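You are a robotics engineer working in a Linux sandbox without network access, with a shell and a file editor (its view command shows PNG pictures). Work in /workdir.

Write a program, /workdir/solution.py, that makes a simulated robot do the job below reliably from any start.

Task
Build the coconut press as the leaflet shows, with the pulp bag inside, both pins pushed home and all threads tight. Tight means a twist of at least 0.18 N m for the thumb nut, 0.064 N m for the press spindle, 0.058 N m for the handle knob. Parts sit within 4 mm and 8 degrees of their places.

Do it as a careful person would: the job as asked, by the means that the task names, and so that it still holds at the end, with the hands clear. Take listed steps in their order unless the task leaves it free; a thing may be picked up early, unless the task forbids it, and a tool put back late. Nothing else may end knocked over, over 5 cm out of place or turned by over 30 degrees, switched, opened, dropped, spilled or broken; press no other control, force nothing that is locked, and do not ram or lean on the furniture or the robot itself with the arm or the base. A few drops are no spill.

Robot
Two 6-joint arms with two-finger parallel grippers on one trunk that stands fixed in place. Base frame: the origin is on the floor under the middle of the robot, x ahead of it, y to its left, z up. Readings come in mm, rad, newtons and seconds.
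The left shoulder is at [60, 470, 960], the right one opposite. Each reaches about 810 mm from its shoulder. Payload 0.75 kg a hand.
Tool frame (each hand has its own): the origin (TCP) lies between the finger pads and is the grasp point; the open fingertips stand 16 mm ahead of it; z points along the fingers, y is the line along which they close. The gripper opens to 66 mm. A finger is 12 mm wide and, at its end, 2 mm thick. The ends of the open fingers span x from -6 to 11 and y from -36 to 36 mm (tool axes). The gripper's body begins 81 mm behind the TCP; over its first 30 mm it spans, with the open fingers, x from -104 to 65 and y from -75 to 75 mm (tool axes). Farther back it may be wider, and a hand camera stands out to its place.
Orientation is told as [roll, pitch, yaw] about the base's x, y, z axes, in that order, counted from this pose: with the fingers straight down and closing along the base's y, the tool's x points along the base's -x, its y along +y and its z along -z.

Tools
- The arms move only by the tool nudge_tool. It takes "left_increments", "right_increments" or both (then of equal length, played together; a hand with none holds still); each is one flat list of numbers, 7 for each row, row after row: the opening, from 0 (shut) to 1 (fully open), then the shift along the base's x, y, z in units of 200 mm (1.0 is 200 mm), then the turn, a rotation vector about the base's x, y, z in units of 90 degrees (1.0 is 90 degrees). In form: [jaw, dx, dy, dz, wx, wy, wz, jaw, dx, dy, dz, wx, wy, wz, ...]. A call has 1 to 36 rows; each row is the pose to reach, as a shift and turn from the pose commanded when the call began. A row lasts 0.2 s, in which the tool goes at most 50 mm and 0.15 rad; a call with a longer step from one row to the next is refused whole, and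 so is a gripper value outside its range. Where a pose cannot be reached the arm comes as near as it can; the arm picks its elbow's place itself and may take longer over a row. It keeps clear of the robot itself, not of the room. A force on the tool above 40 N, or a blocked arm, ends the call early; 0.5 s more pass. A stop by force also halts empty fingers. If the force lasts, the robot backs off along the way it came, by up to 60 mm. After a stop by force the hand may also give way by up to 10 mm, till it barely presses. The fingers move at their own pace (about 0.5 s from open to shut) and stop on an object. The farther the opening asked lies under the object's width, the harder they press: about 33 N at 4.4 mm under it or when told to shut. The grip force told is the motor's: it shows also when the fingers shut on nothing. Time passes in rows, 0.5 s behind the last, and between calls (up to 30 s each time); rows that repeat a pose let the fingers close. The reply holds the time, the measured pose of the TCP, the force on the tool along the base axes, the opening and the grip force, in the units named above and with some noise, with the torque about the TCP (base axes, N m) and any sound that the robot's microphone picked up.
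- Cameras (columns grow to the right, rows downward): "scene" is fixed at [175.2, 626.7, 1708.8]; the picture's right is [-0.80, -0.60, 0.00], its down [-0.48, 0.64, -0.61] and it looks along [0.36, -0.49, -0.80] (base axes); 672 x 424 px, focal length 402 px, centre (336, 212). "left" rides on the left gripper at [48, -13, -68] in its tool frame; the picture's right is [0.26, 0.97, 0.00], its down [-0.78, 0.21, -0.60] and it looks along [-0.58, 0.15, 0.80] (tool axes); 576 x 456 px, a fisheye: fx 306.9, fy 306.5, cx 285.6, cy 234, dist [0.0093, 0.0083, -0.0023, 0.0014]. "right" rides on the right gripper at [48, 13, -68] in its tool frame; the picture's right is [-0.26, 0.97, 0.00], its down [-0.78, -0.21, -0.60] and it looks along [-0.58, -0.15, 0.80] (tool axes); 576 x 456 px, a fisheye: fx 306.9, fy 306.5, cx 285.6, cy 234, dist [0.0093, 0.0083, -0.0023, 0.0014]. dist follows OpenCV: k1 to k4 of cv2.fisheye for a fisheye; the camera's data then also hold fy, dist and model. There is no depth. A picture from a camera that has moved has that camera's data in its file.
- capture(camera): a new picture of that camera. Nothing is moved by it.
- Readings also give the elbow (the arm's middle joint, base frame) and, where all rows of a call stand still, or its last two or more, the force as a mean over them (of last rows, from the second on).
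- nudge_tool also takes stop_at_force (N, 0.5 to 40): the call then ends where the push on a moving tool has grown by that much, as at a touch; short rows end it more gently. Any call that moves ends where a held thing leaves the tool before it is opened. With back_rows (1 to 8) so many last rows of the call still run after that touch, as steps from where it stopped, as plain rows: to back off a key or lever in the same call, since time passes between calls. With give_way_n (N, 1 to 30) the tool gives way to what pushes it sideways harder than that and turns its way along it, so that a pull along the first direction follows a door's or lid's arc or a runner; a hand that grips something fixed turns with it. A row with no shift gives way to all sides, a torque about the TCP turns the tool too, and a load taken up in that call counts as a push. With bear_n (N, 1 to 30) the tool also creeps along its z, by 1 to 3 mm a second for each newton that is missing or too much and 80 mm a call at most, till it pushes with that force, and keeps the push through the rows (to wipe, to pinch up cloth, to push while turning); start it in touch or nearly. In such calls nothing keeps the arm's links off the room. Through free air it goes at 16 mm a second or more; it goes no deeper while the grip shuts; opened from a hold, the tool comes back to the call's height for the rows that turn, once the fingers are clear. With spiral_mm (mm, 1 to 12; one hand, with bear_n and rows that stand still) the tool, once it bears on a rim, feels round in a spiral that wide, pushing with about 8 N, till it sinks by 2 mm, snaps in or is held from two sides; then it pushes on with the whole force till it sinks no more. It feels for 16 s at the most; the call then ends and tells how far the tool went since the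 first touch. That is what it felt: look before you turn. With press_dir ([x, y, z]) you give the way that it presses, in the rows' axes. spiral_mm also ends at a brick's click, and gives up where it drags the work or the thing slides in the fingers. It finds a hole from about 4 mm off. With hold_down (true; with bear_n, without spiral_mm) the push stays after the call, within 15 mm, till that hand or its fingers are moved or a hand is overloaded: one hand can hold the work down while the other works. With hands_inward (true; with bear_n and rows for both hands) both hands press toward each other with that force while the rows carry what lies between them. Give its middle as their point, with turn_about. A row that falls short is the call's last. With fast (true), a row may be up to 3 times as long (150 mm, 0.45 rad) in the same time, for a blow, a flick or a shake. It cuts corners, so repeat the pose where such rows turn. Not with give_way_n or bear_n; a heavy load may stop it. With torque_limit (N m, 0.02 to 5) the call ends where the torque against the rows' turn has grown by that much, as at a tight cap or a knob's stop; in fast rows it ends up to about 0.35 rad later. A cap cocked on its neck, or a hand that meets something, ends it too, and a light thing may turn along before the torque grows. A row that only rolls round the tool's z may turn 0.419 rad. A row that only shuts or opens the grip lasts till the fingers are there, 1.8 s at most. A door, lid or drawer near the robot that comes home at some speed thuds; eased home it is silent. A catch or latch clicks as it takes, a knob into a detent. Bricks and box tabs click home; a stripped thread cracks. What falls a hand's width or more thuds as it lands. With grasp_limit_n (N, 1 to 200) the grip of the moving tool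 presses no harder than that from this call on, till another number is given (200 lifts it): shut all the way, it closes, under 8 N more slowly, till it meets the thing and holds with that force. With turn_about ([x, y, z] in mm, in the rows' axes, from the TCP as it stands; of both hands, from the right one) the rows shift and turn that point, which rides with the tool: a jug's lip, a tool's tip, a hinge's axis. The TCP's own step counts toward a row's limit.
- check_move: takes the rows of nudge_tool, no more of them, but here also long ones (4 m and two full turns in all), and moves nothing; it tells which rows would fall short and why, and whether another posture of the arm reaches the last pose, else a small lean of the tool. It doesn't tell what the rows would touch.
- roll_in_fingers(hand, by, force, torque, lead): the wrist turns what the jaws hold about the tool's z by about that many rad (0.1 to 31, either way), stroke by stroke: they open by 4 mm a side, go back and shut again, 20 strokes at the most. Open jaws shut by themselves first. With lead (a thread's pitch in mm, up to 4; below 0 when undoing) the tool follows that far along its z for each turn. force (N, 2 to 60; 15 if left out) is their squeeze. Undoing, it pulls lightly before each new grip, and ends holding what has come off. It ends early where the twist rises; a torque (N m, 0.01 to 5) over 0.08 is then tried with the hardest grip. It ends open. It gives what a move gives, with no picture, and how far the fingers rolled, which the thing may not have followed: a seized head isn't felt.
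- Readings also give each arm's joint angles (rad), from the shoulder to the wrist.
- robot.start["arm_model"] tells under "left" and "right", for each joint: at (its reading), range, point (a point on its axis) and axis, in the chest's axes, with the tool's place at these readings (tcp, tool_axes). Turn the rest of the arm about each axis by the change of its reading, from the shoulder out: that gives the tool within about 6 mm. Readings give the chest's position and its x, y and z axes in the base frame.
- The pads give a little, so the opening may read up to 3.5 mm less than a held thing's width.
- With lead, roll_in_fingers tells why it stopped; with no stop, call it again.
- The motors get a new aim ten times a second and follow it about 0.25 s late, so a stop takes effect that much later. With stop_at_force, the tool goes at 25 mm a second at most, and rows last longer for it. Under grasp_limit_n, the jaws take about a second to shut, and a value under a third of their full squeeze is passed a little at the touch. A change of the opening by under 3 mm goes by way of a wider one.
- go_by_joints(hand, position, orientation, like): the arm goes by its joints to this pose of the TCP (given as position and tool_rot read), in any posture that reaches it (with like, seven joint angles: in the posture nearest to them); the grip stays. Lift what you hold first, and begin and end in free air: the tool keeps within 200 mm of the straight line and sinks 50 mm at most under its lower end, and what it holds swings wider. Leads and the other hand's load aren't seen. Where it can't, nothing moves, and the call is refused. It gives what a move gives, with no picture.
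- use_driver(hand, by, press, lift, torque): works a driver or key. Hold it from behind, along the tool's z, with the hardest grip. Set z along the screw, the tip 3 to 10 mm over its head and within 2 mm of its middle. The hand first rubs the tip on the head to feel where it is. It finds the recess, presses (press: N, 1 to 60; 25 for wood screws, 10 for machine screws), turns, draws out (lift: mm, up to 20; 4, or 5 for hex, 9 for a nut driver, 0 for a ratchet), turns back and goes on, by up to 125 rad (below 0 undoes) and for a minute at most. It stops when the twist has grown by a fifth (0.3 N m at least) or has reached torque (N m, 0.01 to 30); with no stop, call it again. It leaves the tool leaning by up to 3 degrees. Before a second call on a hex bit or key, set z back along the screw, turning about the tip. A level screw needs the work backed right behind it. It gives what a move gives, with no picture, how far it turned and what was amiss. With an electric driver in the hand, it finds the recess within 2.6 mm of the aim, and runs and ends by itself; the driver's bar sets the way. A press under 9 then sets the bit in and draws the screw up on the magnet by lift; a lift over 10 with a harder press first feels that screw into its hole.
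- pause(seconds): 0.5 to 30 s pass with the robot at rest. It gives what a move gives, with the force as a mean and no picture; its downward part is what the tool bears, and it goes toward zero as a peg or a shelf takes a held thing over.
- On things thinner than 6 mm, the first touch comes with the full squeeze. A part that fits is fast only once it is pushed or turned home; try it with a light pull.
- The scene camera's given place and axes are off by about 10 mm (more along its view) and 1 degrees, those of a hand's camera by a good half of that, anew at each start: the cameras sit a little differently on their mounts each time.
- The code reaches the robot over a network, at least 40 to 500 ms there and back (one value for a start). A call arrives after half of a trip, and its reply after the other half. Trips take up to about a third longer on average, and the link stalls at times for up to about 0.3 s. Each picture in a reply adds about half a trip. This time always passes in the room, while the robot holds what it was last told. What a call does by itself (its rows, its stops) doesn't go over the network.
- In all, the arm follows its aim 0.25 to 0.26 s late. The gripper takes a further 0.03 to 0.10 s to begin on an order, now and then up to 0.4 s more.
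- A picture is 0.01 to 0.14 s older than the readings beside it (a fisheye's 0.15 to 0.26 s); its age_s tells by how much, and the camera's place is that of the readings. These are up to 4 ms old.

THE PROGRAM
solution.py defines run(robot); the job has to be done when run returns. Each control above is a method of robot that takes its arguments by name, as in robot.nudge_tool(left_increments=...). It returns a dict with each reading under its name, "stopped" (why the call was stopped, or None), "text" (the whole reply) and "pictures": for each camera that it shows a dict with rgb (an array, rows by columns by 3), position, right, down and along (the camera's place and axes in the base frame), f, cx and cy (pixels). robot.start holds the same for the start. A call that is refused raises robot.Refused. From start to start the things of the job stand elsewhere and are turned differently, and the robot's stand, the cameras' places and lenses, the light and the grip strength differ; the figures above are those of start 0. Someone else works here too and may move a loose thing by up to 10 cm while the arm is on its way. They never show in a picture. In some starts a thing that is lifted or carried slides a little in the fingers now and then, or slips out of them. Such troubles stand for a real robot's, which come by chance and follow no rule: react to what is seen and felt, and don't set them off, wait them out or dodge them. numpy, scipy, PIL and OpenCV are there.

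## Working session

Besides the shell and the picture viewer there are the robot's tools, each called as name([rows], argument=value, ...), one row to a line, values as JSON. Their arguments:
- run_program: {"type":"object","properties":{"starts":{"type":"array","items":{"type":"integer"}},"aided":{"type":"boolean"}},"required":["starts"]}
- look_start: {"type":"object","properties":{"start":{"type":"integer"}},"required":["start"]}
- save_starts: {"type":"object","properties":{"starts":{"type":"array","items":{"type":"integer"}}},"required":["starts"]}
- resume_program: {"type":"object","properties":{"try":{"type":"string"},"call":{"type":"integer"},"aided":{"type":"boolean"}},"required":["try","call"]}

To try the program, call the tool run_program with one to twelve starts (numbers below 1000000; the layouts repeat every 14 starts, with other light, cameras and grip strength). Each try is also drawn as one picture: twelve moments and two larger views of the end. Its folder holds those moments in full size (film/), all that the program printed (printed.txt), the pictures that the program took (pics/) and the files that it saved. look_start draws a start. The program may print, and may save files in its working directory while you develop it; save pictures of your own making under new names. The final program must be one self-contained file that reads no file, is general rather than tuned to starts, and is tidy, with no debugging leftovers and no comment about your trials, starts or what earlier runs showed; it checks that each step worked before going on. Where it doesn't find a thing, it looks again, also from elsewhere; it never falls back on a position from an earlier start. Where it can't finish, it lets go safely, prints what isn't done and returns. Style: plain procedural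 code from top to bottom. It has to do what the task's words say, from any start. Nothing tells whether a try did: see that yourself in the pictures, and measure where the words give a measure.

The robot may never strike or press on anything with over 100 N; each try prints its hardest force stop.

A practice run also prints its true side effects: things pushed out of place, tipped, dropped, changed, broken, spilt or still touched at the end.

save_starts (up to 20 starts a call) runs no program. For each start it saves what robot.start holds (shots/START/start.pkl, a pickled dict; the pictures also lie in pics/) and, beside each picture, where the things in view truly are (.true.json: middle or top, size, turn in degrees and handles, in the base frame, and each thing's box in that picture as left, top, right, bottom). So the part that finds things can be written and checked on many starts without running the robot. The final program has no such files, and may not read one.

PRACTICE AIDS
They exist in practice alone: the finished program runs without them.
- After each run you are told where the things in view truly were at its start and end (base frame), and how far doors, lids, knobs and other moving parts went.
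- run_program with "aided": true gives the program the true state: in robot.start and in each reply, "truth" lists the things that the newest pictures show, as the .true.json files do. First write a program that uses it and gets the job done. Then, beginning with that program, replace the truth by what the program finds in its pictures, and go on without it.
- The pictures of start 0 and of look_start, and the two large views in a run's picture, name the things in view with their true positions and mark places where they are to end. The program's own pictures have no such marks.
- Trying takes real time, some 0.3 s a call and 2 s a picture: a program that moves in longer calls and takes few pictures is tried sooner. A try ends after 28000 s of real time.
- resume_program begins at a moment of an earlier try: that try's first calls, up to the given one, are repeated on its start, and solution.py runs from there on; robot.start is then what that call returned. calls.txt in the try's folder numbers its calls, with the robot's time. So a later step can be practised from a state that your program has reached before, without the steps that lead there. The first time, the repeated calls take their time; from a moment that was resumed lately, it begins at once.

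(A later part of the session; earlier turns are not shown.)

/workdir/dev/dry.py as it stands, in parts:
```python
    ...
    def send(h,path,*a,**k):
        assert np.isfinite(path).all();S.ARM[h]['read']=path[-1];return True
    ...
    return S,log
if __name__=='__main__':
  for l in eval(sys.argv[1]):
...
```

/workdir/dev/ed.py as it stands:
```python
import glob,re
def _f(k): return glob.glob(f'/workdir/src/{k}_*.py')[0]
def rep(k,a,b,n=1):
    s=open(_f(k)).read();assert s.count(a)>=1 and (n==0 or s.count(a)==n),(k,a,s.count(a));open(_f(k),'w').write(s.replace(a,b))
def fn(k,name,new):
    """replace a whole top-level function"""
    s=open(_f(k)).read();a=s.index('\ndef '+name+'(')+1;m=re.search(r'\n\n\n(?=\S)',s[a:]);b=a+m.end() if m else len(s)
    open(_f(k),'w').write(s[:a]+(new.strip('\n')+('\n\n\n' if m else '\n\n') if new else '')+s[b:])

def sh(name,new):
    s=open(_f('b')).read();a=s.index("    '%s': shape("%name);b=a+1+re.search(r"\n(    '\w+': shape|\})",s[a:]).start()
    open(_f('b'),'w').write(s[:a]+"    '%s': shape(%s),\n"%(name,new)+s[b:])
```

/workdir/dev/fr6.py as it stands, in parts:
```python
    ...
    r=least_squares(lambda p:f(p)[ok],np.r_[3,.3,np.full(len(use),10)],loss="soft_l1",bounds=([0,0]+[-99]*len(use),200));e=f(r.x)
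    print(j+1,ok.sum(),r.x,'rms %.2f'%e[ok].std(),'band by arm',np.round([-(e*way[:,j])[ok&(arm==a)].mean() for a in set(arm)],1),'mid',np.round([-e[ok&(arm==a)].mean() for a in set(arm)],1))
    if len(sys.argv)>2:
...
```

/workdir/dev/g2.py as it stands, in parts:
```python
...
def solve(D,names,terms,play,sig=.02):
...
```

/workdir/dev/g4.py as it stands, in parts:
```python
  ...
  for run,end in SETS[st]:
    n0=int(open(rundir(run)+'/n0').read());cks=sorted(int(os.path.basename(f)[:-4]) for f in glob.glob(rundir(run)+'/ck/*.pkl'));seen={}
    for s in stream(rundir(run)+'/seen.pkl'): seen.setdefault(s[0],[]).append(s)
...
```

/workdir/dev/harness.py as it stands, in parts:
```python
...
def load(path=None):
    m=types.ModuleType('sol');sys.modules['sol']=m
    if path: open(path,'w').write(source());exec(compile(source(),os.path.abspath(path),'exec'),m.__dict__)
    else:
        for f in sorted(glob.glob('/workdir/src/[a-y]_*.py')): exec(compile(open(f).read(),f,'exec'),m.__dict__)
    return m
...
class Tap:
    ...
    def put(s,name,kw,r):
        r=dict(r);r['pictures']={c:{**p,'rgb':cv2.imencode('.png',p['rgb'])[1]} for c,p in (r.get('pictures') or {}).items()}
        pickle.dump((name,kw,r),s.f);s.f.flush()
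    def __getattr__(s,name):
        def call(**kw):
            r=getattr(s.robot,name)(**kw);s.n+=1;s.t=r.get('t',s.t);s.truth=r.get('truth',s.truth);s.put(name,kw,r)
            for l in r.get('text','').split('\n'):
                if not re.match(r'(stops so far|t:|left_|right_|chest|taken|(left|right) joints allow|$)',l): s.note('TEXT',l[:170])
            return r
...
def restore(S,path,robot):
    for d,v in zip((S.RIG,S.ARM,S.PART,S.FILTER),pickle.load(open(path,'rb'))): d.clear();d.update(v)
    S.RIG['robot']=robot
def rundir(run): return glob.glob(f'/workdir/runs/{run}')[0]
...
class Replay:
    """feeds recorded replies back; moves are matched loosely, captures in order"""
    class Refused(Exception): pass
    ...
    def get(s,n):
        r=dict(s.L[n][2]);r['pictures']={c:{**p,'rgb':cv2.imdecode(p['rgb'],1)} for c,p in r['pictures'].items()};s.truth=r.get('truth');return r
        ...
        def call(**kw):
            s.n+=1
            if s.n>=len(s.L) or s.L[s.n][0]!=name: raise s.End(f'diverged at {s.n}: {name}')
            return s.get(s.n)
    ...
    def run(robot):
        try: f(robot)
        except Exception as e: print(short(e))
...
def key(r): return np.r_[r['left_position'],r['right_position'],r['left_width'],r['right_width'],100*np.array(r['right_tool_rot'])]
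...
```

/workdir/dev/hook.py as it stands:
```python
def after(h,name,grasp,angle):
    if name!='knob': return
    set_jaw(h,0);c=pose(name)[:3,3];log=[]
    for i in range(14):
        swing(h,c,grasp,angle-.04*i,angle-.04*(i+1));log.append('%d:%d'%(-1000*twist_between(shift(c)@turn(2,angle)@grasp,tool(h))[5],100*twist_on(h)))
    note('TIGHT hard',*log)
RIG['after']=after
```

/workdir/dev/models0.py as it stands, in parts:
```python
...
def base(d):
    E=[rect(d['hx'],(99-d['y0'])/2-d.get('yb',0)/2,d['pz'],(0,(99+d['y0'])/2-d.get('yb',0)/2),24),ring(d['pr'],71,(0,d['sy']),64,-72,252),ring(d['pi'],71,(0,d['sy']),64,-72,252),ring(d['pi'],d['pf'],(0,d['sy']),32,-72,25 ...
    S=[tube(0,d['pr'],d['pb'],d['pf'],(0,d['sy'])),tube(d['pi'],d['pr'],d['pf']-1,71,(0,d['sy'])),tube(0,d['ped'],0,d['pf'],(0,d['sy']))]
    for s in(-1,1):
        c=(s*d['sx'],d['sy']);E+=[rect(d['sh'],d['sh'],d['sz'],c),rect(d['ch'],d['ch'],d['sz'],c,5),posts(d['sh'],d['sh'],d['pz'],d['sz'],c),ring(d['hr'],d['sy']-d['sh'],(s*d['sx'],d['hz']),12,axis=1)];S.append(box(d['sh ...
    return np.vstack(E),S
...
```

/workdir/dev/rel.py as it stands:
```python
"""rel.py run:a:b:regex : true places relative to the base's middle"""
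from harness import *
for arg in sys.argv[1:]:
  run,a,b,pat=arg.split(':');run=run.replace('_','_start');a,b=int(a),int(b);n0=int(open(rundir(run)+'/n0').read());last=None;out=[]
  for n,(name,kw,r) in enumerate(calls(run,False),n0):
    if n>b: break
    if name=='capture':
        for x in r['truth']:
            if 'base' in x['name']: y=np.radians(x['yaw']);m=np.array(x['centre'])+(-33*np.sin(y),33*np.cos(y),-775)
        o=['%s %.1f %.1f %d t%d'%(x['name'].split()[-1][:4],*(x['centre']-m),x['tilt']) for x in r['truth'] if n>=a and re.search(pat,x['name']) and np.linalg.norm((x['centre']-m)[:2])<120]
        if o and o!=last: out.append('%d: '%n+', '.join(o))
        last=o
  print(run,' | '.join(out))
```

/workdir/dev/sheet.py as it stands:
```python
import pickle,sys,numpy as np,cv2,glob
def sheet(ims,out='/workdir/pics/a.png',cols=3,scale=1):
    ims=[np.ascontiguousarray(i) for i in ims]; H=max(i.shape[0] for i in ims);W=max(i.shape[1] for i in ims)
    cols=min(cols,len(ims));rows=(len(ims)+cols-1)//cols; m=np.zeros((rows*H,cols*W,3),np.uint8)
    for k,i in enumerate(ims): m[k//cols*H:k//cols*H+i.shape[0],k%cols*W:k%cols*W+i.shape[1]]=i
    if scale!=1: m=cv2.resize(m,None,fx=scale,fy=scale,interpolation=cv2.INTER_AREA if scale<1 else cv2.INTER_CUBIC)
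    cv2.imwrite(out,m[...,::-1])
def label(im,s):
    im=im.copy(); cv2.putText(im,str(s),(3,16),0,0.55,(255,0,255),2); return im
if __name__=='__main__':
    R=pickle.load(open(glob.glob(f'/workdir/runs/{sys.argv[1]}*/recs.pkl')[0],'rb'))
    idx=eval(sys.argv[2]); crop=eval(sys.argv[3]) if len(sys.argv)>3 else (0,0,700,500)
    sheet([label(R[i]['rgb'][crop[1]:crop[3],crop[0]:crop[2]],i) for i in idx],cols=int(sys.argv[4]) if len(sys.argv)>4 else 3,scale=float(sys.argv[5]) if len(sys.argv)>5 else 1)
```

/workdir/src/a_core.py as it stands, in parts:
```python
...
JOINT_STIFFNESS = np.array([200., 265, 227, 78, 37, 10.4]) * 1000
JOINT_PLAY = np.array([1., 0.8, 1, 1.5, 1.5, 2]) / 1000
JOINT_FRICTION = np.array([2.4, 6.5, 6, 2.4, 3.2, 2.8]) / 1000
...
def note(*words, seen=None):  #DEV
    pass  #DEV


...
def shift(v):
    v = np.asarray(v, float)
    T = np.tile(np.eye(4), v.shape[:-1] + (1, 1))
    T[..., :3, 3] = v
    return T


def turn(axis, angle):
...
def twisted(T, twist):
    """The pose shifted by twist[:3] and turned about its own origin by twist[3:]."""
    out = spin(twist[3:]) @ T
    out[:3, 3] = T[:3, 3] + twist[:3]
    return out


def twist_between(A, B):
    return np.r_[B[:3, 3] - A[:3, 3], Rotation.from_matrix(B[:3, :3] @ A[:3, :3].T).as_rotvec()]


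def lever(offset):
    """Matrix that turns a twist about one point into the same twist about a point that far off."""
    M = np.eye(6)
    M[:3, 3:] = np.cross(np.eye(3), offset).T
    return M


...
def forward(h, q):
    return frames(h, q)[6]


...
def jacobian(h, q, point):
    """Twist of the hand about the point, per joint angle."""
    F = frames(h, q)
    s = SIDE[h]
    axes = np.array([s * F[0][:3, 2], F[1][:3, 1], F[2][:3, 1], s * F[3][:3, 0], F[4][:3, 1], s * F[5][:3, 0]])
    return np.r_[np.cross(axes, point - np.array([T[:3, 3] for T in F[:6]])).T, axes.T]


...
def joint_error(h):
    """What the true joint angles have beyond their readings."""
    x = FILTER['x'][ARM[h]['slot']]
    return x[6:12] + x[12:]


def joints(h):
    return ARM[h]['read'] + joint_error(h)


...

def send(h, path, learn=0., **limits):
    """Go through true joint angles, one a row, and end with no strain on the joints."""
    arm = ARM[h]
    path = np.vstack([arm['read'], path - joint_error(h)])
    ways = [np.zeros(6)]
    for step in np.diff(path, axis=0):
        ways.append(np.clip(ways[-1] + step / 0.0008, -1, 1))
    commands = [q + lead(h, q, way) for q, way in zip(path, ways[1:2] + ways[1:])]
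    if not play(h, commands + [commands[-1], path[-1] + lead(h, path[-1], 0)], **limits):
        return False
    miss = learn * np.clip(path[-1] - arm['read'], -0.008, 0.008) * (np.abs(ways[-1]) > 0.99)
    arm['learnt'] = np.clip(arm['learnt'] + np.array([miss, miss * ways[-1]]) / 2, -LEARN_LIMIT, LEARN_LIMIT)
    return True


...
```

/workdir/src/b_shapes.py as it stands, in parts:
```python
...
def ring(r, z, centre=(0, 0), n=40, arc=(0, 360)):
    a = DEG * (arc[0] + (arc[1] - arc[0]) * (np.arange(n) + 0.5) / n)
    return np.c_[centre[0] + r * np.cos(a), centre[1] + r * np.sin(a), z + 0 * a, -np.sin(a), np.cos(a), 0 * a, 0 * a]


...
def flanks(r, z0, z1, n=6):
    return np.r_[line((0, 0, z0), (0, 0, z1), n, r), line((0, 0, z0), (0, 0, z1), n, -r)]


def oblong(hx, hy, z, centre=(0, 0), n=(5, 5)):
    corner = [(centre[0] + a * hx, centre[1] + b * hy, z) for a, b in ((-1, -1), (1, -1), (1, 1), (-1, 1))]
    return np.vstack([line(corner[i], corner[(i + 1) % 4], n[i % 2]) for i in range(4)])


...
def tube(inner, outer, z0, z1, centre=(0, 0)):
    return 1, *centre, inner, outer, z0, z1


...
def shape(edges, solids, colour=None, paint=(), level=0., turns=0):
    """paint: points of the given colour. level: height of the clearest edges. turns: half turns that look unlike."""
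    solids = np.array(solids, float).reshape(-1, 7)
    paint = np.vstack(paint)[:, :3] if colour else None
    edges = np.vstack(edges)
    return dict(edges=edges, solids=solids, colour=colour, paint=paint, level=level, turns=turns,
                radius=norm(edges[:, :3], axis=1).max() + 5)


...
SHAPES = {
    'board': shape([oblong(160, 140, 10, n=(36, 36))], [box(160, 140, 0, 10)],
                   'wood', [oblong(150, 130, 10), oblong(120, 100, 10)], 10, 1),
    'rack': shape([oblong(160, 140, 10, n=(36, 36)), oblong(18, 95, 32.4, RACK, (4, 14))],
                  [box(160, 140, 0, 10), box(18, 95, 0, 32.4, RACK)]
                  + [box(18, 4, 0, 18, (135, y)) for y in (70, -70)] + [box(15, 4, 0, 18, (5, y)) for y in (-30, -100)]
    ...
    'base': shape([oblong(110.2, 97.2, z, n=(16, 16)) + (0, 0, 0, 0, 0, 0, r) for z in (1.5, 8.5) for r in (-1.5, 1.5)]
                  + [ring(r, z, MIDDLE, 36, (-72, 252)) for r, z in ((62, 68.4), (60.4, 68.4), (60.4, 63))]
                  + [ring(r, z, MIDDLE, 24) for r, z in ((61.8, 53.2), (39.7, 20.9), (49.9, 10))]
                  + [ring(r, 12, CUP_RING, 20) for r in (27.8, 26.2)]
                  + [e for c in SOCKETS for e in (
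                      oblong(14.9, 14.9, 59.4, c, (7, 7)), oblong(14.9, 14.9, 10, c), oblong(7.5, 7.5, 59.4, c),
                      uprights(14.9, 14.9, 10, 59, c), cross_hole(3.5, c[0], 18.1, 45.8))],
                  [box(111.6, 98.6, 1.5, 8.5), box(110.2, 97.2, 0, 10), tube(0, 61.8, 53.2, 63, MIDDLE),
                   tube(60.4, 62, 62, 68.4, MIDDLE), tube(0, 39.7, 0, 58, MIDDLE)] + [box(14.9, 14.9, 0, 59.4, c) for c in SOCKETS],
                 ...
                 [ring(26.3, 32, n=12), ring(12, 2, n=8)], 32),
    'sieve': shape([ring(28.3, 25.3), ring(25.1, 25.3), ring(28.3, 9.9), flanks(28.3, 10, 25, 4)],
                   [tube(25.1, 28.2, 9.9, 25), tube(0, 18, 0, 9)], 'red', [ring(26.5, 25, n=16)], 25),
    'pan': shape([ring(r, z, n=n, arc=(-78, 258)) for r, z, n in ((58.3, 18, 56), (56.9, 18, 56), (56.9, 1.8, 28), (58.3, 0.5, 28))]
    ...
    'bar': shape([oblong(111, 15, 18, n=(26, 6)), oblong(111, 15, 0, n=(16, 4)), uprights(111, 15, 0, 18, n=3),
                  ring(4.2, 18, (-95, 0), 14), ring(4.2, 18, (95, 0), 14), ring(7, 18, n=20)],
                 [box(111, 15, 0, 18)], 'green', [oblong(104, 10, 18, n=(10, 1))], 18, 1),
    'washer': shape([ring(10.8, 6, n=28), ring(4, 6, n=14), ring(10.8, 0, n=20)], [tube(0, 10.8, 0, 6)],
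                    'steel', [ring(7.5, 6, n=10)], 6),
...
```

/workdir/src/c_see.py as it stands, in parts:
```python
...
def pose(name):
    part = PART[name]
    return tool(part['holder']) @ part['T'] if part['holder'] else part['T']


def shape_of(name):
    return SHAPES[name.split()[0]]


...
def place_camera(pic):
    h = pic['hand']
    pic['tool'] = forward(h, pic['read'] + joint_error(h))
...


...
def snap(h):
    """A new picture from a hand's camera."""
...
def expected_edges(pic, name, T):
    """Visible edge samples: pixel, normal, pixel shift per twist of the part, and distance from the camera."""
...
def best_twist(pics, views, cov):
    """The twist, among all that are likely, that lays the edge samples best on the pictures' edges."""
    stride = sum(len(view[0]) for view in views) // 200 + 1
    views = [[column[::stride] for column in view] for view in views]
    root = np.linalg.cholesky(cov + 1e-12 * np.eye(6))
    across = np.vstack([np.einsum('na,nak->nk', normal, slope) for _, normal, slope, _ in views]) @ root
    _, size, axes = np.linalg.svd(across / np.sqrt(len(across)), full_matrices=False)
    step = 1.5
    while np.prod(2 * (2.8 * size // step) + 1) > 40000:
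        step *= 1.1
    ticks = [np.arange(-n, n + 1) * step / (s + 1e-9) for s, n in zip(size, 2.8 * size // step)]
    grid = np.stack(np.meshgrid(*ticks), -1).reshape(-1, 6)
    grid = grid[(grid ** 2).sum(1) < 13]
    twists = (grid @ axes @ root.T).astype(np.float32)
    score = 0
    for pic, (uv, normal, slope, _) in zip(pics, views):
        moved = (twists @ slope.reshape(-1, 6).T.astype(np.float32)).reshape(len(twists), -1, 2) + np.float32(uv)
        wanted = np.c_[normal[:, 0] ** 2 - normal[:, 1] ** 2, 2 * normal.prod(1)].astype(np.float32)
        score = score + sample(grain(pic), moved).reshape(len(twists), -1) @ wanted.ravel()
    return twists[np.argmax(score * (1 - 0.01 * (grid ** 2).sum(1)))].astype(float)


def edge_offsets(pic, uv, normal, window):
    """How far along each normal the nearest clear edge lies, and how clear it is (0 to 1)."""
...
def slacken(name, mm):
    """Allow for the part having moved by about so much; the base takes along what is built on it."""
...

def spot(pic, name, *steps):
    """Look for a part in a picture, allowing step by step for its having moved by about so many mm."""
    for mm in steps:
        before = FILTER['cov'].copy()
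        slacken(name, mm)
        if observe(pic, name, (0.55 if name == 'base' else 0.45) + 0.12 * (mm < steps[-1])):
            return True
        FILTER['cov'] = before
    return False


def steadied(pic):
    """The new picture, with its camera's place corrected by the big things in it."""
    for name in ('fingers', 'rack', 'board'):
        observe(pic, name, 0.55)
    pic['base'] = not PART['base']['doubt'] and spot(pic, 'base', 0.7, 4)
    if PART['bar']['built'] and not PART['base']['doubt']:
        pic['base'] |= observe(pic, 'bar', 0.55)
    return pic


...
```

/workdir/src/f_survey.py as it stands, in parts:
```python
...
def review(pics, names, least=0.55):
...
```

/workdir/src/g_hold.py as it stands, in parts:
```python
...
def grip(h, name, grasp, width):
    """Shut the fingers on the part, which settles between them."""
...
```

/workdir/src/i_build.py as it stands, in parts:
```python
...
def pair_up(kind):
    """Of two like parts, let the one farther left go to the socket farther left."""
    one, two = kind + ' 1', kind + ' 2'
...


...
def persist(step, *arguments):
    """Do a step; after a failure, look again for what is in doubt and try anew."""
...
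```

```bash
cd /workdir/dev; cat par.sh; cat > rec.py <<'E'
"""rec.py run : faithful replay that lists the estimator's operations"""
from off import *
import copy
def record(run):
    d=rundir(run);S=types.ModuleType('sol');sys.modules['sol']=S;exec(compile(open(d+'/sol.py').read(),d+'/sol.py','exec'),S.__dict__)
    n0=min(int(os.path.basename(f)[:-4]) for f in glob.glob(d+'/ck/*.pkl'));R=Replay(run,S,n0);restore(S,d+f'/ck/{n0}.pkl',R);ops=[];depth=[0];cv2.setNumThreads(1)
    S.note=lambda *a,**k:a[0] in('  lined','PLACED','FAILED') and ops.append(dict(f='note',a=(a[0],),n=R.n,arm={h:(S.ARM[h]['read'],S.ARM[h]['width']) for h in S.HANDS},part=copy.deepcopy(S.PART),by=sys._getframe(1).f_locals.get('name')))
    def wrap(name):
        f=getattr(S,name)
        def g(*a,**k):
            top=depth[0]==0
            if top: ops.append(dict(f=name,a=[x['n'] if isinstance(x,dict) else [p['n'] for p in x] if name=='review' and x and isinstance(x[0],dict) else x for x in a],n=R.n,by=sys._getframe(1).f_code.co_name,
                 arm={h:(S.ARM[h]['read'],S.ARM[h]['width']) for h in S.HANDS},part=copy.deepcopy(S.PART)))
            depth[0]+=1
            try: r=f(*a,**k)
            finally: depth[0]-=1
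            if name=='snap': r['n']=R.n;ops[-1]['reply']=R.L[R.n][2]
            if top: ops[-1]['ok']=r if isinstance(r,bool) else True;ops[-1]['after']={h:(S.ARM[h]['read'],S.ARM[h]['width']) for h in S.HANDS}
            return r
        setattr(S,name,g)
    for f in 'snap steadied spot review grip put slacken pair_up stand_upright'.split(): wrap(f)
    try:
        S.persist(S.draw_base_near)
        for n in S.ORDER:
            if n[-1]=='1': S.pair_up(n[:-2])
            S.persist(S.build_in,n)
    except BaseException as e: print(run,R.n,len(R.L),repr(e)[:80])
    pickle.dump((n0,ops),open('/tmp/ops_%s.pkl'%run,'wb'))
for r in sys.argv[1:]: record(r)
E
time (ls ../runs | grep ^027 | xargs -n1 -P2 python rec.py)
```

```text
#!/bin/bash
python $1 "range(7)" $2 > /tmp/o1 2>&1 & python $1 "range(7,14)" $2 > /tmp/o2 2>&1; wait; cat /tmp/o1 /tmp/o2 | sed 's/np.float64//g'
027_start29 446 447 Failed('the place for the pin 1 was not seen')
027_start28 322 323 Failed('no hand can take the pin 1 to its place')
027_start30 417 418 Failed('the place for the pin 1 was not seen')
027_start31 1550 1567 End('diverged at 1550: capture')
027_start32 516 517 Failed('the fingers missed the cup')
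027_start34 787 788 Failed('the sieve was not found')
027_start33 1375 1392 End('diverged at 1375: capture')
027_start37 595 596 Failed('the place for the bag was not seen')
027_start35 560 561 Failed('the pin 1 was not found')
027_start38 348 551 End('diverged at 348: go_by_joints')
027_start41 661 662 Failed('the bar cannot be put in as it is held')
027_start40 1708 1725 End('diverged at 1708: capture')
real	4m27.262s
user	8m29.440s
sys	0m6.943s
```

```bash
cd /workdir/dev; python - <<'E'
s=open('harness.py').read()
s=s.replace("""        def call(**kw):
            s.n+=1
            if s.n>=len""","""        def call(**kw):
            if name=='go_by_joints' and s.L[s.n+1][0]!=name: raise s.Refused()
            s.n+=1
            if s.n>=len""")
open('harness.py','w').write(s)
E
cat > ev.py <<'E'
"""ev.py [patch] : the estimator of src on the recorded operations; errors relative to the base"""
from off import *
from multiprocessing import Pool
MID={'column':89.5,'pin':30.5,'cup':16,'sieve':12.5,'dish':13,'barrel':35,'bag':27,'disc':20,'bar':9,'washer':3,'nut':7,'pan':9,'handle':6}
def evaluate(run,patch='',hook=None):
    S=load();cv2.setNumThreads(1);exec(patch,S.__dict__);n0,ops=pickle.load(open('/tmp/ops_%s.pkl'%run,'rb'));pics={};truth={};out={};cur={}
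    class R:
        def capture(s,camera): return dict(pictures={c:{**p,'rgb':cv2.imdecode(p['rgb'],1)} for c,p in op['reply']['pictures'].items()})
    restore(S,rundir(run)+f'/ck/{n0}.pkl',R());S.set_jaw=lambda h,*a:S.ARM[h].update(zip(('read','width'),op['after'][h]));S.let_go=lambda *a:0;miss=[];base=None
    for op in ops:
        f,a=op['f'],op['a']
        if f=='stand_upright': break
        for h in S.HANDS: S.ARM[h].update(zip(('read','width'),op['arm'][h]))
        for n,p in op['part'].items(): S.PART[n].update({k:p[k] for k in('built','lost','doubt','tries')})
        if f=='snap':
            pic=S.snap(a[0]);n=op['n']+1;pics[n]=pic;truth[n]=op['reply']['truth'];base=next((t for t in truth[n] if 'base' in t['name']),base)
            for k in list(pics)[:-30]: del pics[k]
        elif f=='steadied':
            S.steadied(pics[a[0]]);hook and hook(S,pics[a[0]],'base',run,a[0],truth[a[0]])
        elif f=='review': S.review([pics[k] for k in a[0]],*a[1:])
        elif f=='grip':
            try: S.grip(*a)
            except S.Failed: pass
        elif f=='put':
            S.put(a[0],S.pose(a[0]) if op['by'] in('let_go','lose') else a[1],*a[2:])
            if op['by']=='let_go' and hasattr(S,'TOUCH'): S.slacken('base',S.TOUCH)
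        elif f=='slacken':
            for n,p in op['part'].items():
                if n=='base' or p['built']: S.PART[n]['T']=p['T']
            S.slacken(*a)
        elif f=='pair_up': S.pair_up(*a)
        elif f=='spot':
            name=a[1];k=name.split()[0];ok=S.spot(pics[a[0]],*a[1:]);hook and hook(S,pics[a[0]],name,run,a[0],truth[a[0]])
            if op['ok'] and not ok: miss.append('%s:%d:%s'%(run[-2:],a[0],name))
            for name in [n for n,p in S.PART.items() if p['holder'] or n==a[1]]:
                k=name.split()[0]
                if k in MID and base:
                    c=S.at(S.pose(name),(0,-14*(k=='pan'),MID[k]));ts=[t['centre'] for t in truth[a[0]] if k in t['name'].split()]
                    if ts:
                        t=min(ts,key=lambda t:S.norm(t-c));B=S.shift(np.subtract(base['centre'],(0,0,35)))@S.turn(2,base['yaw']*S.DEG)
                        cur[name]=a[0],S.at(S.inv(S.pose('base')),c)-S.at(S.inv(B),t)
        elif f=='note' and a[0]!='FAILED' and op['by'] in cur:
            n,e=cur[op['by']];out[(run[-2:],n,op['by'].split()[0],a[0].strip()[0])]=S.norm(e[[0,2] if 'pin' in op['by'] else [0,1]])
    return out,miss
RUNS=sorted(f[9:-4] for f in glob.glob('/tmp/ops_*'))
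if __name__=='__main__':
  for patch in sys.argv[1:] or ['']:
    with Pool(2) as p: res=p.starmap(evaluate,[(r,patch) for r in RUNS],1)
    E={k:v for o,_ in res for k,v in o.items() if v<30};print('PATCH',patch[:100])
    for w in 'lP':
        v=np.array([e for k,e in E.items() if k[3]==w]);print(' ',w,len(v),'rms %.2f'%np.sqrt(np.mean(v**2)),*['%s %.1f'%(m[:4],np.sqrt(np.mean([e*e for k,e in E.items() if k[3]==w and k[2]==m]))) for m in MID if any(k[2]==m and k[3]==w for k in E)])
    print('  worst',*['%s:%d:%s%s=%.1f'%(*k,E[k]) for k in sorted(E,key=E.get)[::-1][:10]]);print('  missed',*[m for _,ms in res for m in ms][:20])
E
python rec.py 027_start38; time python ev.py ''
```

```text
027_start38 550 551 Failed('the pin 2 does not go in')multiprocessing.pool.RemoteTraceback: 
"""
Traceback (most recent call last):
  File "/workdir/dev/ev.py", line 22, in evaluate
    try: S.grip(*a)
         ~~~~~~^^^^
  File "/workdir/src/g_hold.py", line 108, in grip
    set_jaw(h, 0, HOLDS[name.split()[0]][2])
    ~~~~~~~^^^^^^^^^^^^^^^^^^^^^^^^^^^^^^^^^
  File "/workdir/dev/ev.py", line 9, in <lambda>
    restore(S,rundir(run)+f'/ck/{n0}.pkl',R());S.set_jaw=lambda h,*a:S.ARM[h].update(zip(('read','width'),op['after'][h]));S.let_go=lambda *a:0;miss=[];base=None
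                                                                                                          ~~^^^^^^^^^
KeyError: 'after'
"""

The above exception was the direct cause of the following exception:

Traceback (most recent call last):
  File "/workdir/dev/ev.py", line 48, in <module>
    with Pool(2) as p: res=p.starmap(evaluate,[(r,patch) for r in RUNS],1)
                           ~~~~~~~~~^^^^^^^^^^^^^^^^^^^^^^^^^^^^^^^^^^^^^^
KeyError: 'after'

real	0m51.313s
user	1m40.721s
sys	0m0.652s
```

```bash
cd /workdir/dev; sed -i "s/op\['after'\]\[h\]/op.get('after',op['arm'])[h]/" ev.py; (time python ev.py '') 2>&1 | tail -9 | cut -c1-500; cp -r ../src /workdir/dev/src027; python - <<'E'
from ed import *
fn('c','observe','''
def measure(pic, name, hint=None):
    """Fit a part to a picture as far as the filter's doubt allows. Gives the match, and what the filter can learn."""
    h, cov = pic['hand'], FILTER['cov']
    holder = h if name == 'fingers' else PART[name]['holder']
    q = {h: pic['read'] + joint_error(h), OTHER[h]: joints(OTHER[h])}
    carrier = forward(holder, q[holder]) if holder else np.eye(4)
    T = carrier if name == 'fingers' else carrier @ PART[name]['T']
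    J = np.zeros((6, len(cov)))
    J[:, ARM[h]['slot'][:6]] = -lever(T[:3, 3] - pic['camera'][:3, 3]) @ np.kron(np.eye(2), pic['tool'][:3, :3])
    J[:, ARM[h]['slot'][6:]] = -np.tile(jacobian(h, q[h], T[:3, 3]), 2)
    if holder:
        J[:, ARM[holder]['slot'][6:]] += np.tile(jacobian(holder, q[holder], T[:3, 3]), 2)
    if name != 'fingers':
        J[:, PART[name]['slot']] = np.kron(np.eye(2), carrier[:3, :3])
    expected = J @ cov @ J.T + np.diag(np.repeat([0.1, 0.0005], 3) ** 2)
    found, information, match = fit([pic], name, T if hint is None else pic['camera'] @ hint, expected)
    twist = twist_between(T, found)
    surprise = twist @ np.linalg.solve(expected, twist)
    note('  saw', name, match, 'chi %.0f' % surprise, twist[:3], twist[3:] / DEG, seen=(pic, name, found, match))  #DEV
    if not match or surprise > 50:
        return 0., None, None
    gain = cov @ J.T @ inv(expected)
    return match, gain @ twist, cov - gain @ (expected - inv(inv(expected) + information)) @ gain.T


def learn(pic, change, cov):
    FILTER['cov'] = (cov + cov.T) / 2
    FILTER['x'][:36] += change[:36]
    for part in PART.values():
        part['T'] = twisted(part['T'], change[part['slot']])
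    place_camera(pic)


def observe(pic, name, least=0.45, hint=None):
    """Correct the part's pose and the arms' errors by the newest picture. Tells whether the part was seen."""
    match, *lesson = measure(pic, name, hint)
    if match > least:
        learn(pic, *lesson)
    return match > least
''')
fn('c','spot','''
def spot(pic, name, *steps):
    """Look for a part that may have moved by about so many mm; a larger step must match clearly better."""
    before, best = FILTER['cov'], (LEAST if name == 'base' else 0.45,)
    for mm in steps:
        if best[0] < 0.72:
            FILTER['cov'] = before.copy()
            slacken(name, mm)
            found = measure(pic, name)
            if found[0] > best[0] + MARGIN * (mm > steps[0]):
                best = found
    FILTER['cov'] = before
    if best[1:]:
        learn(pic, *best[1:])
    return bool(best[1:])


LEAST, MARGIN, STEPS = 0.5, 0.1, (0.7, 4)
''')
rep('c',"spot(pic, 'base', 0.7, 4)","spot(pic, 'base', *STEPS)")
rep('a',"def send(h, path, learn=0., **limits):","def send(h, path, rate=0., **limits):")
rep('a',"miss = learn * np","miss = rate * np")
E
(time python ev.py '' 'STEPS=(.15,1.2,4);TOUCH=.7' 'STEPS=(.15,1.2,4);TOUCH=.7;JOINT_PLAY=JOINT_PLAY*2') 2>&1 | cut -c1-500
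```

```text
PATCH 
  l 137 rms 2.33 colu 1.4 pin 2.8 cup 2.5 siev 2.1 dish 1.0 barr 1.9 bag 3.4 disc 1.4 bar 2.3 wash 1.5 nut 3.9 pan 1.5
  P 87 rms 1.39 colu 1.1 pin 1.2 cup 1.6 siev 1.3 dish 0.9 barr 0.7 bag 1.6 disc 1.3 bar 1.1 wash 1.4 nut 7.0 pan 0.8
  worst 28:106:bagl=8.4 40:256:pinl=8.4 31:653:nutP=7.0 31:653:nutl=7.0 38:434:pinl=5.0 38:460:pinl=4.8 38:432:pinl=4.6 38:100:sievel=4.4 34:437:cupl=4.1 38:457:pinl=3.9
  missed

real	0m55.456s
user	1m48.824s
sys	0m0.701s
PATCH 
  l 137 rms 2.11 colu 1.3 pin 2.5 cup 2.7 siev 1.7 dish 1.4 barr 1.7 bag 1.6 disc 1.4 bar 2.3 wash 2.2 nut 3.5 pan 2.3
  P 87 rms 1.49 colu 1.0 pin 1.2 cup 2.3 siev 1.4 dish 0.9 barr 0.7 bag 2.1 disc 1.1 bar 1.0 wash 1.5 nut 6.8 pan 1.0
  worst 31:653:nutP=6.8 31:653:nutl=6.8 38:460:pinl=4.9 38:434:pinl=4.8 34:437:cupl=4.5 41:435:panl=4.4 34:454:cupP=4.4 38:432:pinl=4.3 38:539:pinl=4.1 38:457:pinl=4.0
  missed 29:136:bag 34:356:pin 1 38:432:pin 2 41:435:pan
PATCH STEPS=(.15,1.2,4);TOUCH=.7
  l 137 rms 2.25 colu 1.4 pin 2.5 cup 2.8 siev 1.6 dish 0.9 barr 1.7 bag 3.6 disc 1.3 bar 2.2 wash 2.2 nut 3.6 pan 2.2
  P 87 rms 1.53 colu 1.0 pin 1.5 cup 2.4 siev 1.4 dish 1.1 barr 0.9 bag 1.7 disc 1.1 bar 0.9 wash 1.5 nut 7.0 pan 0.9
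  worst 28:106:bagl=8.5 31:653:nutP=7.0 31:653:nutl=7.0 41:319:pinl=5.2 34:321:pinl=5.0 34:437:cupl=4.7 34:454:cupP=4.6 38:434:pinl=4.6 38:460:pinl=4.3 29:121:cupl=4.2
  missed 38:432:pin 2 38:509:pin 2 38:511:pin 2
PATCH STEPS=(.15,1.2,4);TOUCH=.7;JOINT_PLAY=JOINT_PLAY*2
  l 137 rms 1.83 colu 1.2 pin 1.3 cup 2.3 siev 1.5 dish 0.9 barr 1.5 bag 3.6 disc 1.4 bar 2.4 wash 2.1 nut 3.1 pan 1.6
  P 87 rms 1.31 colu 0.9 pin 1.3 cup 1.4 siev 1.2 dish 0.7 barr 0.7 bag 1.9 disc 1.3 bar 1.0 wash 1.6 nut 5.9 pan 0.9
  worst 28:106:bagl=7.0 30:172:bagl=6.5 31:653:nutP=5.9 31:653:nutl=5.9 40:761:barl=3.6 40:954:washerl=3.5 33:110:cupl=3.5 40:786:barl=3.5 40:966:washerP=3.5 40:752:barl=3.5
  missed 28:148:knob 29:136:bag 34:352:pin 1 38:483:pin 2 38:485:pin 2 38:511:pin 2 38:534:pin 2 40:276:pin 1

real	3m5.001s
user	6m1.592s
sys	0m2.157s
```

```bash
cd /workdir/dev; python - <<'E'
from ed import *
rep('a',"JOINT_PLAY = np.array([1., 0.8, 1, 1.5, 1.5, 2]) / 1000","JOINT_PLAY = np.array([2., 1.6, 2, 3, 3, 4]) / 1000")
rep('c',"LEAST, MARGIN, STEPS = 0.5, 0.1, (0.7, 4)","LEAST, MARGIN, STEPS, TOUCH = 0.5, 0.1, (0.15, 1.2, 4), 0.7")
s=open('ev.py').read()
s=s.replace("S.at(S.inv(B),t)\n","S.at(S.inv(B),t)+99*(S.norm((t-B[:3,3])[:2])>125)\n").replace("                    if ts:\n","                    cur.pop(name,0)\n                    if ts:\n")
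open('ev.py','w').write(s)
E
cat > eg.py <<'E'
"""collect pictures with final poses for model work"""
from ev import *
def job(run):
    out={}
    def hook(S,pic,name,run,n,truth):
        if name=='base' and not pic['base']: return
        T=S.pose(name);k=name.split()[0];E=S.shape_of(name)['edges'];idx=[]
        old=S.in_sight
        def spy(*a): r=old(*a);idx.append(np.nonzero(r[2])[0]);return r
        S.in_sight=spy;uv,normal,slope,far=S.expected_edges(pic,name,T);S.in_sight=old
        if len(uv)<10: return
        off,cl=S.edge_offsets(pic,uv,normal,2);o1,c1=S.edge_offsets(pic,uv,normal,1)
        out[(run,n,name)]=idx[0],off,cl,np.einsum('na,nak->nk',normal,slope)[:,:3]@T[:3,:3],far,np.minimum(2*c1,1)*(abs(o1)<1.4*np.hypot(.6,50/far)),S.at(S.inv(T),pic['camera'][:3,3])
    evaluate(run,'',hook);return out
if __name__=='__main__':
    with Pool(2) as p: res=p.map(job,RUNS,1)
    pickle.dump({k:v for o in res for k,v in o.items()},open('/tmp/eg.pkl','wb'))
E
cat > eg2.py <<'E'
from harness import *
S=load();D=pickle.load(open('/tmp/eg.pkl','rb'));src=open('/workdir/src/b_shapes.py').read().replace("edges = np.vstack(edges)","sizes=[len(e) for e in edges];edges = np.vstack(edges)").replace("dict(edges=edges,","dict(sizes=sizes,edges=edges,");exec(src,S.__dict__)
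for k in sys.argv[1:]:
    sh=S.SHAPES[k];L=[v for key,v in D.items() if key[2].split()[0]==k];i,off,cl,J,far,m=[np.concatenate([v[c] for v in L]) for c in range(6)];a=0
    print(k,len(L),'match pct',np.percentile([v[5].mean()*100 for v in L],(5,25,50,75)).round())
    for n in sh['sizes']:
        E=sh['edges'][a:a+n];s=(i>=a)&(i<a+n);c=(E[:,:3].max(0)+E[:,:3].min(0))/2
        if s.sum()>20:
            e=sh['edges'][i[s]];r=e[:,:3]-c;r-=e[:,3:6]*(r*e[:,3:6]).sum(1,keepdims=True);r/=S.norm(r,axis=1,keepdims=True)+1e-9
            A=np.c_[(J[s]*r).sum(1),J[s,2]];x=np.zeros(2)
            for _ in range(30): w=cl[s]/(1+(off[s]-A@x)**2)**2;x=np.linalg.solve(A.T@(A*w[:,None])+np.eye(2),A.T@(w*off[s]))
            print('   c',c,'r%.1f'%np.abs(E[:,:2]-c[:2]).max(),'R%.1f'%E[0,6] if E[0,6] else '','n%d vis%.1f m%.2f cl%.2f'%(n,s.sum()/len(L),m[s].mean(),np.minimum(2*cl[s],1).mean()),'dr,dz',x)
        a+=n
E
python eg.py; python eg2.py base cup sieve bag pin column washer bar
```

```text
base 834 match pct [57. 66. 72. 78.]
   c [0.  0.  1.5] r110.2 R1.5 n64 vis6.2 m0.68 cl0.99 dr,dz [-0.1 -0.1]
   c [0.  0.  8.5] r110.2 R-1.5 n64 vis0.7 m0.68 cl0.99 dr,dz [-1.3 -1.1]
   c [0.  0.  8.5] r110.2 R1.5 n64 vis17.2 m0.79 cl1.00 dr,dz [-0.1  0.2]
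   c [ 0.  35.3 68.4] r61.8  n36 vis10.9 m0.51 cl0.99 dr,dz [-0.4 -0.4]
   c [ 0.  35.2 68.4] r60.2  n36 vis10.6 m0.76 cl0.99 dr,dz [-0.1  0.2]
   c [ 0.  35.2 63. ] r60.2  n36 vis6.1 m0.62 cl1.00 dr,dz [-0.2  0.9]
   c [-0.  33.  53.2] r61.3  n24 vis3.1 m0.47 cl0.96 dr,dz [0.3 1. ]
   c [-0.  33.  20.9] r39.4  n24 vis1.9 m0.80 cl0.99 dr,dz [0.  0.3]
   c [-0. 33. 10.] r49.5  n24 vis3.3 m0.70 cl0.95 dr,dz [0.1 0.2]
   c [  0. -63.  12.] r27.5  n20 vis6.2 m0.59 cl0.99 dr,dz [-0.1 -0.1]
   c [  0. -63.  12.] r25.9  n20 vis6.3 m0.52 cl0.99 dr,dz [0.3 0.5]
   c [-95.   33.   59.4] r14.9  n28 vis7.5 m0.81 cl0.99 dr,dz [-0. -0.]
   c [-95.  33.  10.] r14.9  n20 vis2.5 m0.70 cl0.99 dr,dz [0.1 0.6]
   c [-95.   33.   59.4] r7.5  n20 vis4.4 m0.75 cl0.99 dr,dz [0.2 0.2]
   c [-95.   33.   34.5] r14.9  n24 vis4.3 m0.82 cl0.99 dr,dz [-0.1  0. ]
   c [-95.   18.1  45.8] r3.4  n14 vis1.5 m0.69 cl1.00 dr,dz [-0.2  0.3]
   c [95.  33.  59.4] r14.9  n28 vis8.4 m0.82 cl0.99 dr,dz [-0. -0.]
   c [95. 33. 10.] r14.9  n20 vis2.9 m0.69 cl0.99 dr,dz [0.1 0.5]
   c [95.  33.  59.4] r7.5  n20 vis4.5 m0.77 cl0.99 dr,dz [0.1 0.1]
   c [95.  33.  34.5] r14.9  n24 vis5.0 m0.83 cl0.99 dr,dz [-0.1  0. ]
   c [95.  18.1 45.8] r3.4  n14 vis1.9 m0.72 cl0.98 dr,dz [-0.1  0.2]
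cup 82 match pct [71. 77. 82. 85.]
   c [ 0.   0.  32.5] r27.4  n40 vis31.3 m0.91 cl1.00 dr,dz [0.1 0. ]
   c [ 0.   0.  32.5] r25.7  n40 vis31.8 m0.88 cl0.97 dr,dz [-0.1 -0. ]
   c [0. 0. 2.] r23.6  n20 vis11.4 m0.60 cl0.96 dr,dz [-0.1  0.3]
   c [0. 0. 0.] r24.5  n20 vis9.9 m0.50 cl0.87 dr,dz [-0.   0.1]
sieve 52 match pct [65. 85. 88. 91.]
   c [ 0.   0.  25.3] r28.2  n40 vis33.6 m0.95 cl0.98 dr,dz [0. 0.]
   c [ 0.   0.  25.3] r25.0  n40 vis36.0 m0.95 cl0.98 dr,dz [ 0. -0.]
   c [0.  0.  9.9] r28.2  n40 vis15.1 m0.44 cl0.96 dr,dz [0.  2.4]
   c [ 0.   0.  17.5] r0.0 R28.3 n8 vis6.2 m0.87 cl0.97 dr,dz [ 0. -0.]
bag 63 match pct [50. 57. 61. 66.]
   c [ 0.  0. 33.] r39.4  n40 vis29.9 m0.53 cl0.87 dr,dz [0. 0.]
   c [ 0.   0.  18.5] r0.0 R40.0 n12 vis11.1 m0.79 cl0.89 dr,dz [0. 0.]
   c [ 0.  0. 54.] r8.3  n16 vis10.9 m0.45 cl0.90 dr,dz [0.1 0. ]
   c [ 0.   0.  44.3] r7.5  n16 vis6.1 m0.95 cl1.00 dr,dz [0.1 0.2]
   c [ 0.   0.  44.5] r0.0 R7.8 n8 vis3.1 m0.80 cl0.99 dr,dz [0. 0.]
pin 197 match pct [49. 76. 82. 88.]
   c [ 0.  0. 49.] r0.0 R7.9 n16 vis8.5 m0.91 cl1.00 dr,dz [0. 0.]
   c [ 0.  0. 22.] r0.0 R2.8 n24 vis9.3 m0.67 cl1.00 dr,dz [0. 0.]
   c [0. 0. 4.] r0.0 R2.3 n4 vis2.2 m0.64 cl1.00 dr,dz [ 0. -0.]
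   c [-0. -0. 61.] r6.7  n24 vis14.1 m0.83 cl0.99 dr,dz [ 0. -0.]
   c [ 0.  0. 37.] r6.1  n24 vis6.9 m0.72 cl1.00 dr,dz [-0.3  0. ]
   c [0. 0. 0.] r0.8  n6 vis2.9 m0.61 cl0.97 dr,dz [ 0.  -0.1]
column 243 match pct [76. 82. 87. 93.]
   c [ 0.  0. 71.] r7.0  n64 vis29.9 m0.90 cl0.99 dr,dz [-0.  0.]
   c [  0.   0. 139.] r7.0  n20 vis12.0 m0.82 cl0.99 dr,dz [-0.1 -0. ]
   c [0.  0.  2.5] r7.0  n20 vis1.8 m0.90 cl0.99 dr,dz [-0.  -0.1]
   c [  0.   0. 158.] r0.0 R3.8 n28 vis17.9 m0.88 cl0.99 dr,dz [ 0. -0.]
   c [  0.   0. 179.] r3.2  n14 vis4.1 m0.78 cl0.98 dr,dz [-0.1  0. ]
   c [ -0.   0. 157.] r3.8  n10 vis4.2 m0.75 cl0.99 dr,dz [0.2 0.3]
   c [ 0.  -7.  25.4] r3.1  n14 vis2.4 m0.85 cl1.00 dr,dz [0.1 0.1]
   c [ 0.   7.  25.4] r3.1  n14 vis3.4 m0.83 cl1.00 dr,dz [0.3 0.2]
washer 56 match pct [78. 84. 94. 96.]
   c [0. 0. 6.] r10.7  n28 vis21.2 m0.98 cl1.00 dr,dz [-0. -0.]
   c [0. 0. 6.] r4.0  n14 vis13.4 m0.84 cl0.99 dr,dz [0.3 0. ]
   c [0. 0. 0.] r10.7  n20 vis7.9 m0.85 cl0.97 dr,dz [0.1 0.1]
bar 40 match pct [29. 76. 85. 91.]
   c [ 0.  0. 18.] r111.0  n64 vis42.7 m0.81 cl0.96 dr,dz [-0.  -0.1]
   c [0. 0. 0.] r111.0  n40 vis9.2 m0.74 cl0.96 dr,dz [0.  0.2]
   c [0. 0. 9.] r111.0  n12 vis3.0 m0.56 cl0.84 dr,dz [-0.1 -0. ]
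   c [-95.   0.  18.] r4.2  n14 vis8.1 m0.65 cl1.00 dr,dz [0.5 0.2]
   c [95.  0. 18.] r4.2  n14 vis7.2 m0.70 cl0.96 dr,dz [0.4 0.1]
   c [ 0.  0. 18.] r6.9  n20 vis18.2 m0.70 cl1.00 dr,dz [0.3 0.1]
```

```bash
cd /workdir/dev; python - <<'E'
from ed import *
rep('b',"ring(28.3, 9.9), flanks(28.3, 10, 25, 4)","ring(28.3, 13), flanks(28.3, 13, 25, 4)")
rep('b',"tube(25.1, 28.2, 9.9, 25)","tube(25.1, 28.2, 13, 25)")
rep('b',"((62, 68.4), (60.4, 68.4), (60.4, 63))","((61.8, 68.3), (60.3, 68.5), (60.3, 63.8))")
rep('b',"(61.8, 53.2), (39.7, 20.9), (49.9, 10)","(62, 54.2), (39.7, 21.2), (49.9, 10.2)")
rep('b',"tube(0, 61.8, 53.2, 63, MIDDLE)","tube(0, 61.8, 54.2, 63, MIDDLE)")
rep('b',"oblong(14.9, 14.9, 10, c)","oblong(14.9, 14.9, 10.4, c)")
rep('b',"ring(4.2, 18, (-95, 0), 14), ring(4.2, 18, (95, 0), 14), ring(7, 18, n=20)","ring(4.7, 18, (-95, 0), 14), ring(4.7, 18, (95, 0), 14), ring(7.3, 18, n=20)")
rep('b',"ring(4, 6, n=14)","ring(4.3, 6, n=14)")
E
(python ev.py '' 'JOINT_PLAY=JOINT_PLAY*1.5' 'JOINT_PLAY=JOINT_PLAY*(1,1,1,2,2,2)' 'STEPS=(.15,3);TOUCH=.4') 2>&1 | cut -c1-400;  python rel.py '027_40:748:862:bar$|column' | tr '|' '\n'; ./L 027_40 745 773 "saw [bc]|lined|slide|wigg" | cut -c1-75 | paste - -
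```

```text
PATCH 
  l 120 rms 1.49 colu 1.2 pin 1.2 cup 2.1 siev 1.4 dish 1.3 barr 1.7 bag 1.0 disc 1.3 bar 2.2 wash 2.0 pan 1.3
  P 86 rms 1.23 colu 0.9 pin 1.3 cup 1.3 siev 1.3 dish 1.2 barr 1.4 bag 2.0 disc 1.2 bar 1.0 wash 1.6 pan 0.9
  worst 40:954:washerl=3.6 40:966:washerP=3.5 33:440:cupl=3.2 40:786:barl=3.1 40:575:barrell=3.1 34:437:cupl=3.0 40:761:barl=3.0 40:796:barl=2.9 40:752:barl=2.8 40:384:cupl=2.7
  missed 28:148:knob 40:276:pin 1
PATCH JOINT_PLAY=JOINT_PLAY*1.5
  l 120 rms 1.49 colu 1.2 pin 1.6 cup 2.2 siev 1.2 dish 1.3 barr 1.4 bag 1.1 disc 1.3 bar 1.4 wash 2.0 pan 1.3
  P 86 rms 1.25 colu 0.9 pin 1.3 cup 1.5 siev 1.1 dish 1.4 barr 1.3 bag 2.0 disc 1.3 bar 0.9 wash 1.6 pan 0.9
  worst 41:319:pinl=4.7 40:954:washerl=3.8 40:966:washerP=3.6 34:437:cupl=3.3 33:440:cupl=3.2 33:601:bagP=2.9 38:460:pinl=2.9 40:384:cupl=2.8 41:336:pinP=2.6 33:563:barrelP=2.6
  missed 28:148:knob 29:136:bag 40:276:pin 1
PATCH JOINT_PLAY=JOINT_PLAY*(1,1,1,2,2,2)
  l 120 rms 1.59 colu 1.3 pin 1.5 cup 2.1 siev 1.1 dish 1.3 barr 1.5 bag 1.3 disc 1.3 bar 2.2 wash 2.0 pan 1.5
  P 86 rms 1.27 colu 1.0 pin 1.4 cup 1.3 siev 1.1 dish 1.3 barr 1.3 bag 2.0 disc 1.1 bar 1.0 wash 1.6 pan 1.0
  worst 40:954:washerl=3.9 40:761:barl=3.7 40:966:washerP=3.7 40:752:barl=3.7 34:437:cupl=3.5 33:440:cupl=3.1 41:319:pinl=3.1 38:460:pinl=3.1 33:601:bagP=2.7 33:546:barrell=2.6
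  missed 28:148:knob 40:276:pin 1
PATCH STEPS=(.15,3);TOUCH=.4
  l 120 rms 1.47 colu 1.4 pin 1.2 cup 1.8 siev 1.0 dish 1.4 barr 1.3 bag 1.2 disc 1.4 bar 2.5 wash 1.9 pan 1.3
  P 86 rms 1.18 colu 1.0 pin 1.3 cup 1.1 siev 1.0 dish 1.2 barr 0.7 bag 2.3 disc 1.4 bar 0.9 wash 1.5 pan 0.7
  worst 40:761:barl=3.6 40:954:washerl=3.6 40:786:barl=3.5 40:752:barl=3.5 40:966:washerP=3.5 40:224:columnl=3.5 40:796:barl=3.3 34:437:cupl=2.9 40:384:cupl=2.7 40:575:barrell=2.6
  missed 28:148:knob 34:352:pin 1 38:483:pin 2 38:485:pin 2 38:509:pin 2 40:276:pin 1
027_start40 750: colu 7.1 94.3 849 t0, colu -5.9 -94.7 849 t0, bar 1.1 -1.7 949 t1 
 752: colu 7.1 94.3 849 t0, colu -5.9 -94.7 849 t0, bar 3.1 -0.7 950 t0 
 761: colu 7.1 94.3 849 t0, colu -5.9 -94.7 849 t0, bar 4.1 0.3 950 t1 
 777: colu 6.1 94.3 849 t0, colu -6.9 -95.7 849 t0, bar 5.1 -0.7 963 t4 
 781: colu 6.1 94.3 849 t0, colu -6.9 -95.7 849 t0, bar 4.1 -0.7 955 t1 
 786: colu 6.1 94.3 849 t0, colu -6.9 -95.7 849 t0, bar 3.1 0.3 948 t1 
 796: colu 6.1 94.3 849 t0, colu -6.9 -95.7 849 t0, bar 3.1 1.3 951 t3 
 831: colu 5.0 96.7 851 t2, colu -6.0 -95.3 849 t0, bar -1.0 5.7 942 t11 
 835: colu 6.0 94.7 849 t0, colu -6.0 -94.3 849 t0, bar 1.0 2.7 953 t2 
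 837: colu 6.0 94.7 849 t0, colu -6.0 -94.3 849 t0, bar 1.0 2.7 954 t2 
 839: colu 6.0 94.7 850 t0, colu -5.0 -94.3 850 t0, bar 2.0 -2.3 948 t0 
 844: colu 6.0 94.7 849 t0, colu -6.0 -94.3 849 t0, bar 2.0 0.7 953 t0 
 860: colu 6.0 94.7 849 t0, colu -5.0 -94.3 849 t0, bar 1.0 -0.3 907 t0
747 saw base 0.75 chi 2 [2. 0.9 0.4] [-0. -0. 0.4]	747 saw bar 0.92 chi 1 [0.3 0.4 -0.3] [-0.4 -0.3 0.1]
747 saw column 1 0.84 chi 2 [0.3 -0.8 1.1] [-0.1 0. 0.2]	747 saw column 2 0.78 chi 3 [0.6 -1. -0.3] [0.3 0. -0.3]
750 saw base 0.73 chi 2 [0.6 0.5 -0.] [-0. -0. -0.5]	750 saw bar 0.35 chi 1 [0.1 0.2 -0.6] [-0.4 0. -0.1]
750 saw column 2 0.76 chi 1 [0.2 0.4 -0.2] [-0.1 0.1 0.1]	752 saw base 0.75 chi 0 [0.2 -0.2 0.] [-0. 0. -0.1]
752 saw bar 0.41 chi 1 [0.2 0.1 -0.5] [-0. 0.1 0.]	752 saw column 2 0.85 chi 0 [-0. 0.1 -0.] [-0. -0. 0.1]
760 lined [0.2 0.5 -0.6 -1.4 0.7 0.1]	761 saw base 0.77 chi 0 [-0. -0.1 0.] [-0. 0. -0.1]
761 saw bar 0.38 chi 2 [0.3 0.2 -0.8] [0.2 0. -0.]	761 saw column 2 0.87 chi 0 [-0. 0.1 -0.] [-0. -0. 0.1]
761 lined [0.1 0.5 -0.6 -1.4 0.7 0.1]	762 slide [2.7 -0.4 40.2] 35.42
763 wiggled [0.6 0.5 33.7]	764 slide [-0.1 -0.4 29.7] 26.68
765 slide [1.3 -2.2 29.4] 22.67	766 wiggled [-0.1 0.7 29.3]
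767 slide [0.2 -0.5 29.] 22.33	768 wiggled [-0.2 -0.1 29.]
769 slide [0.7 -0.7 28.9] 22.05	770 wiggled [-0.5 1.9 16.5]
771 slide [1.3 0.5 10.7] 9.52	772 slide [1.7 -0.8 8.8] 3.70
```

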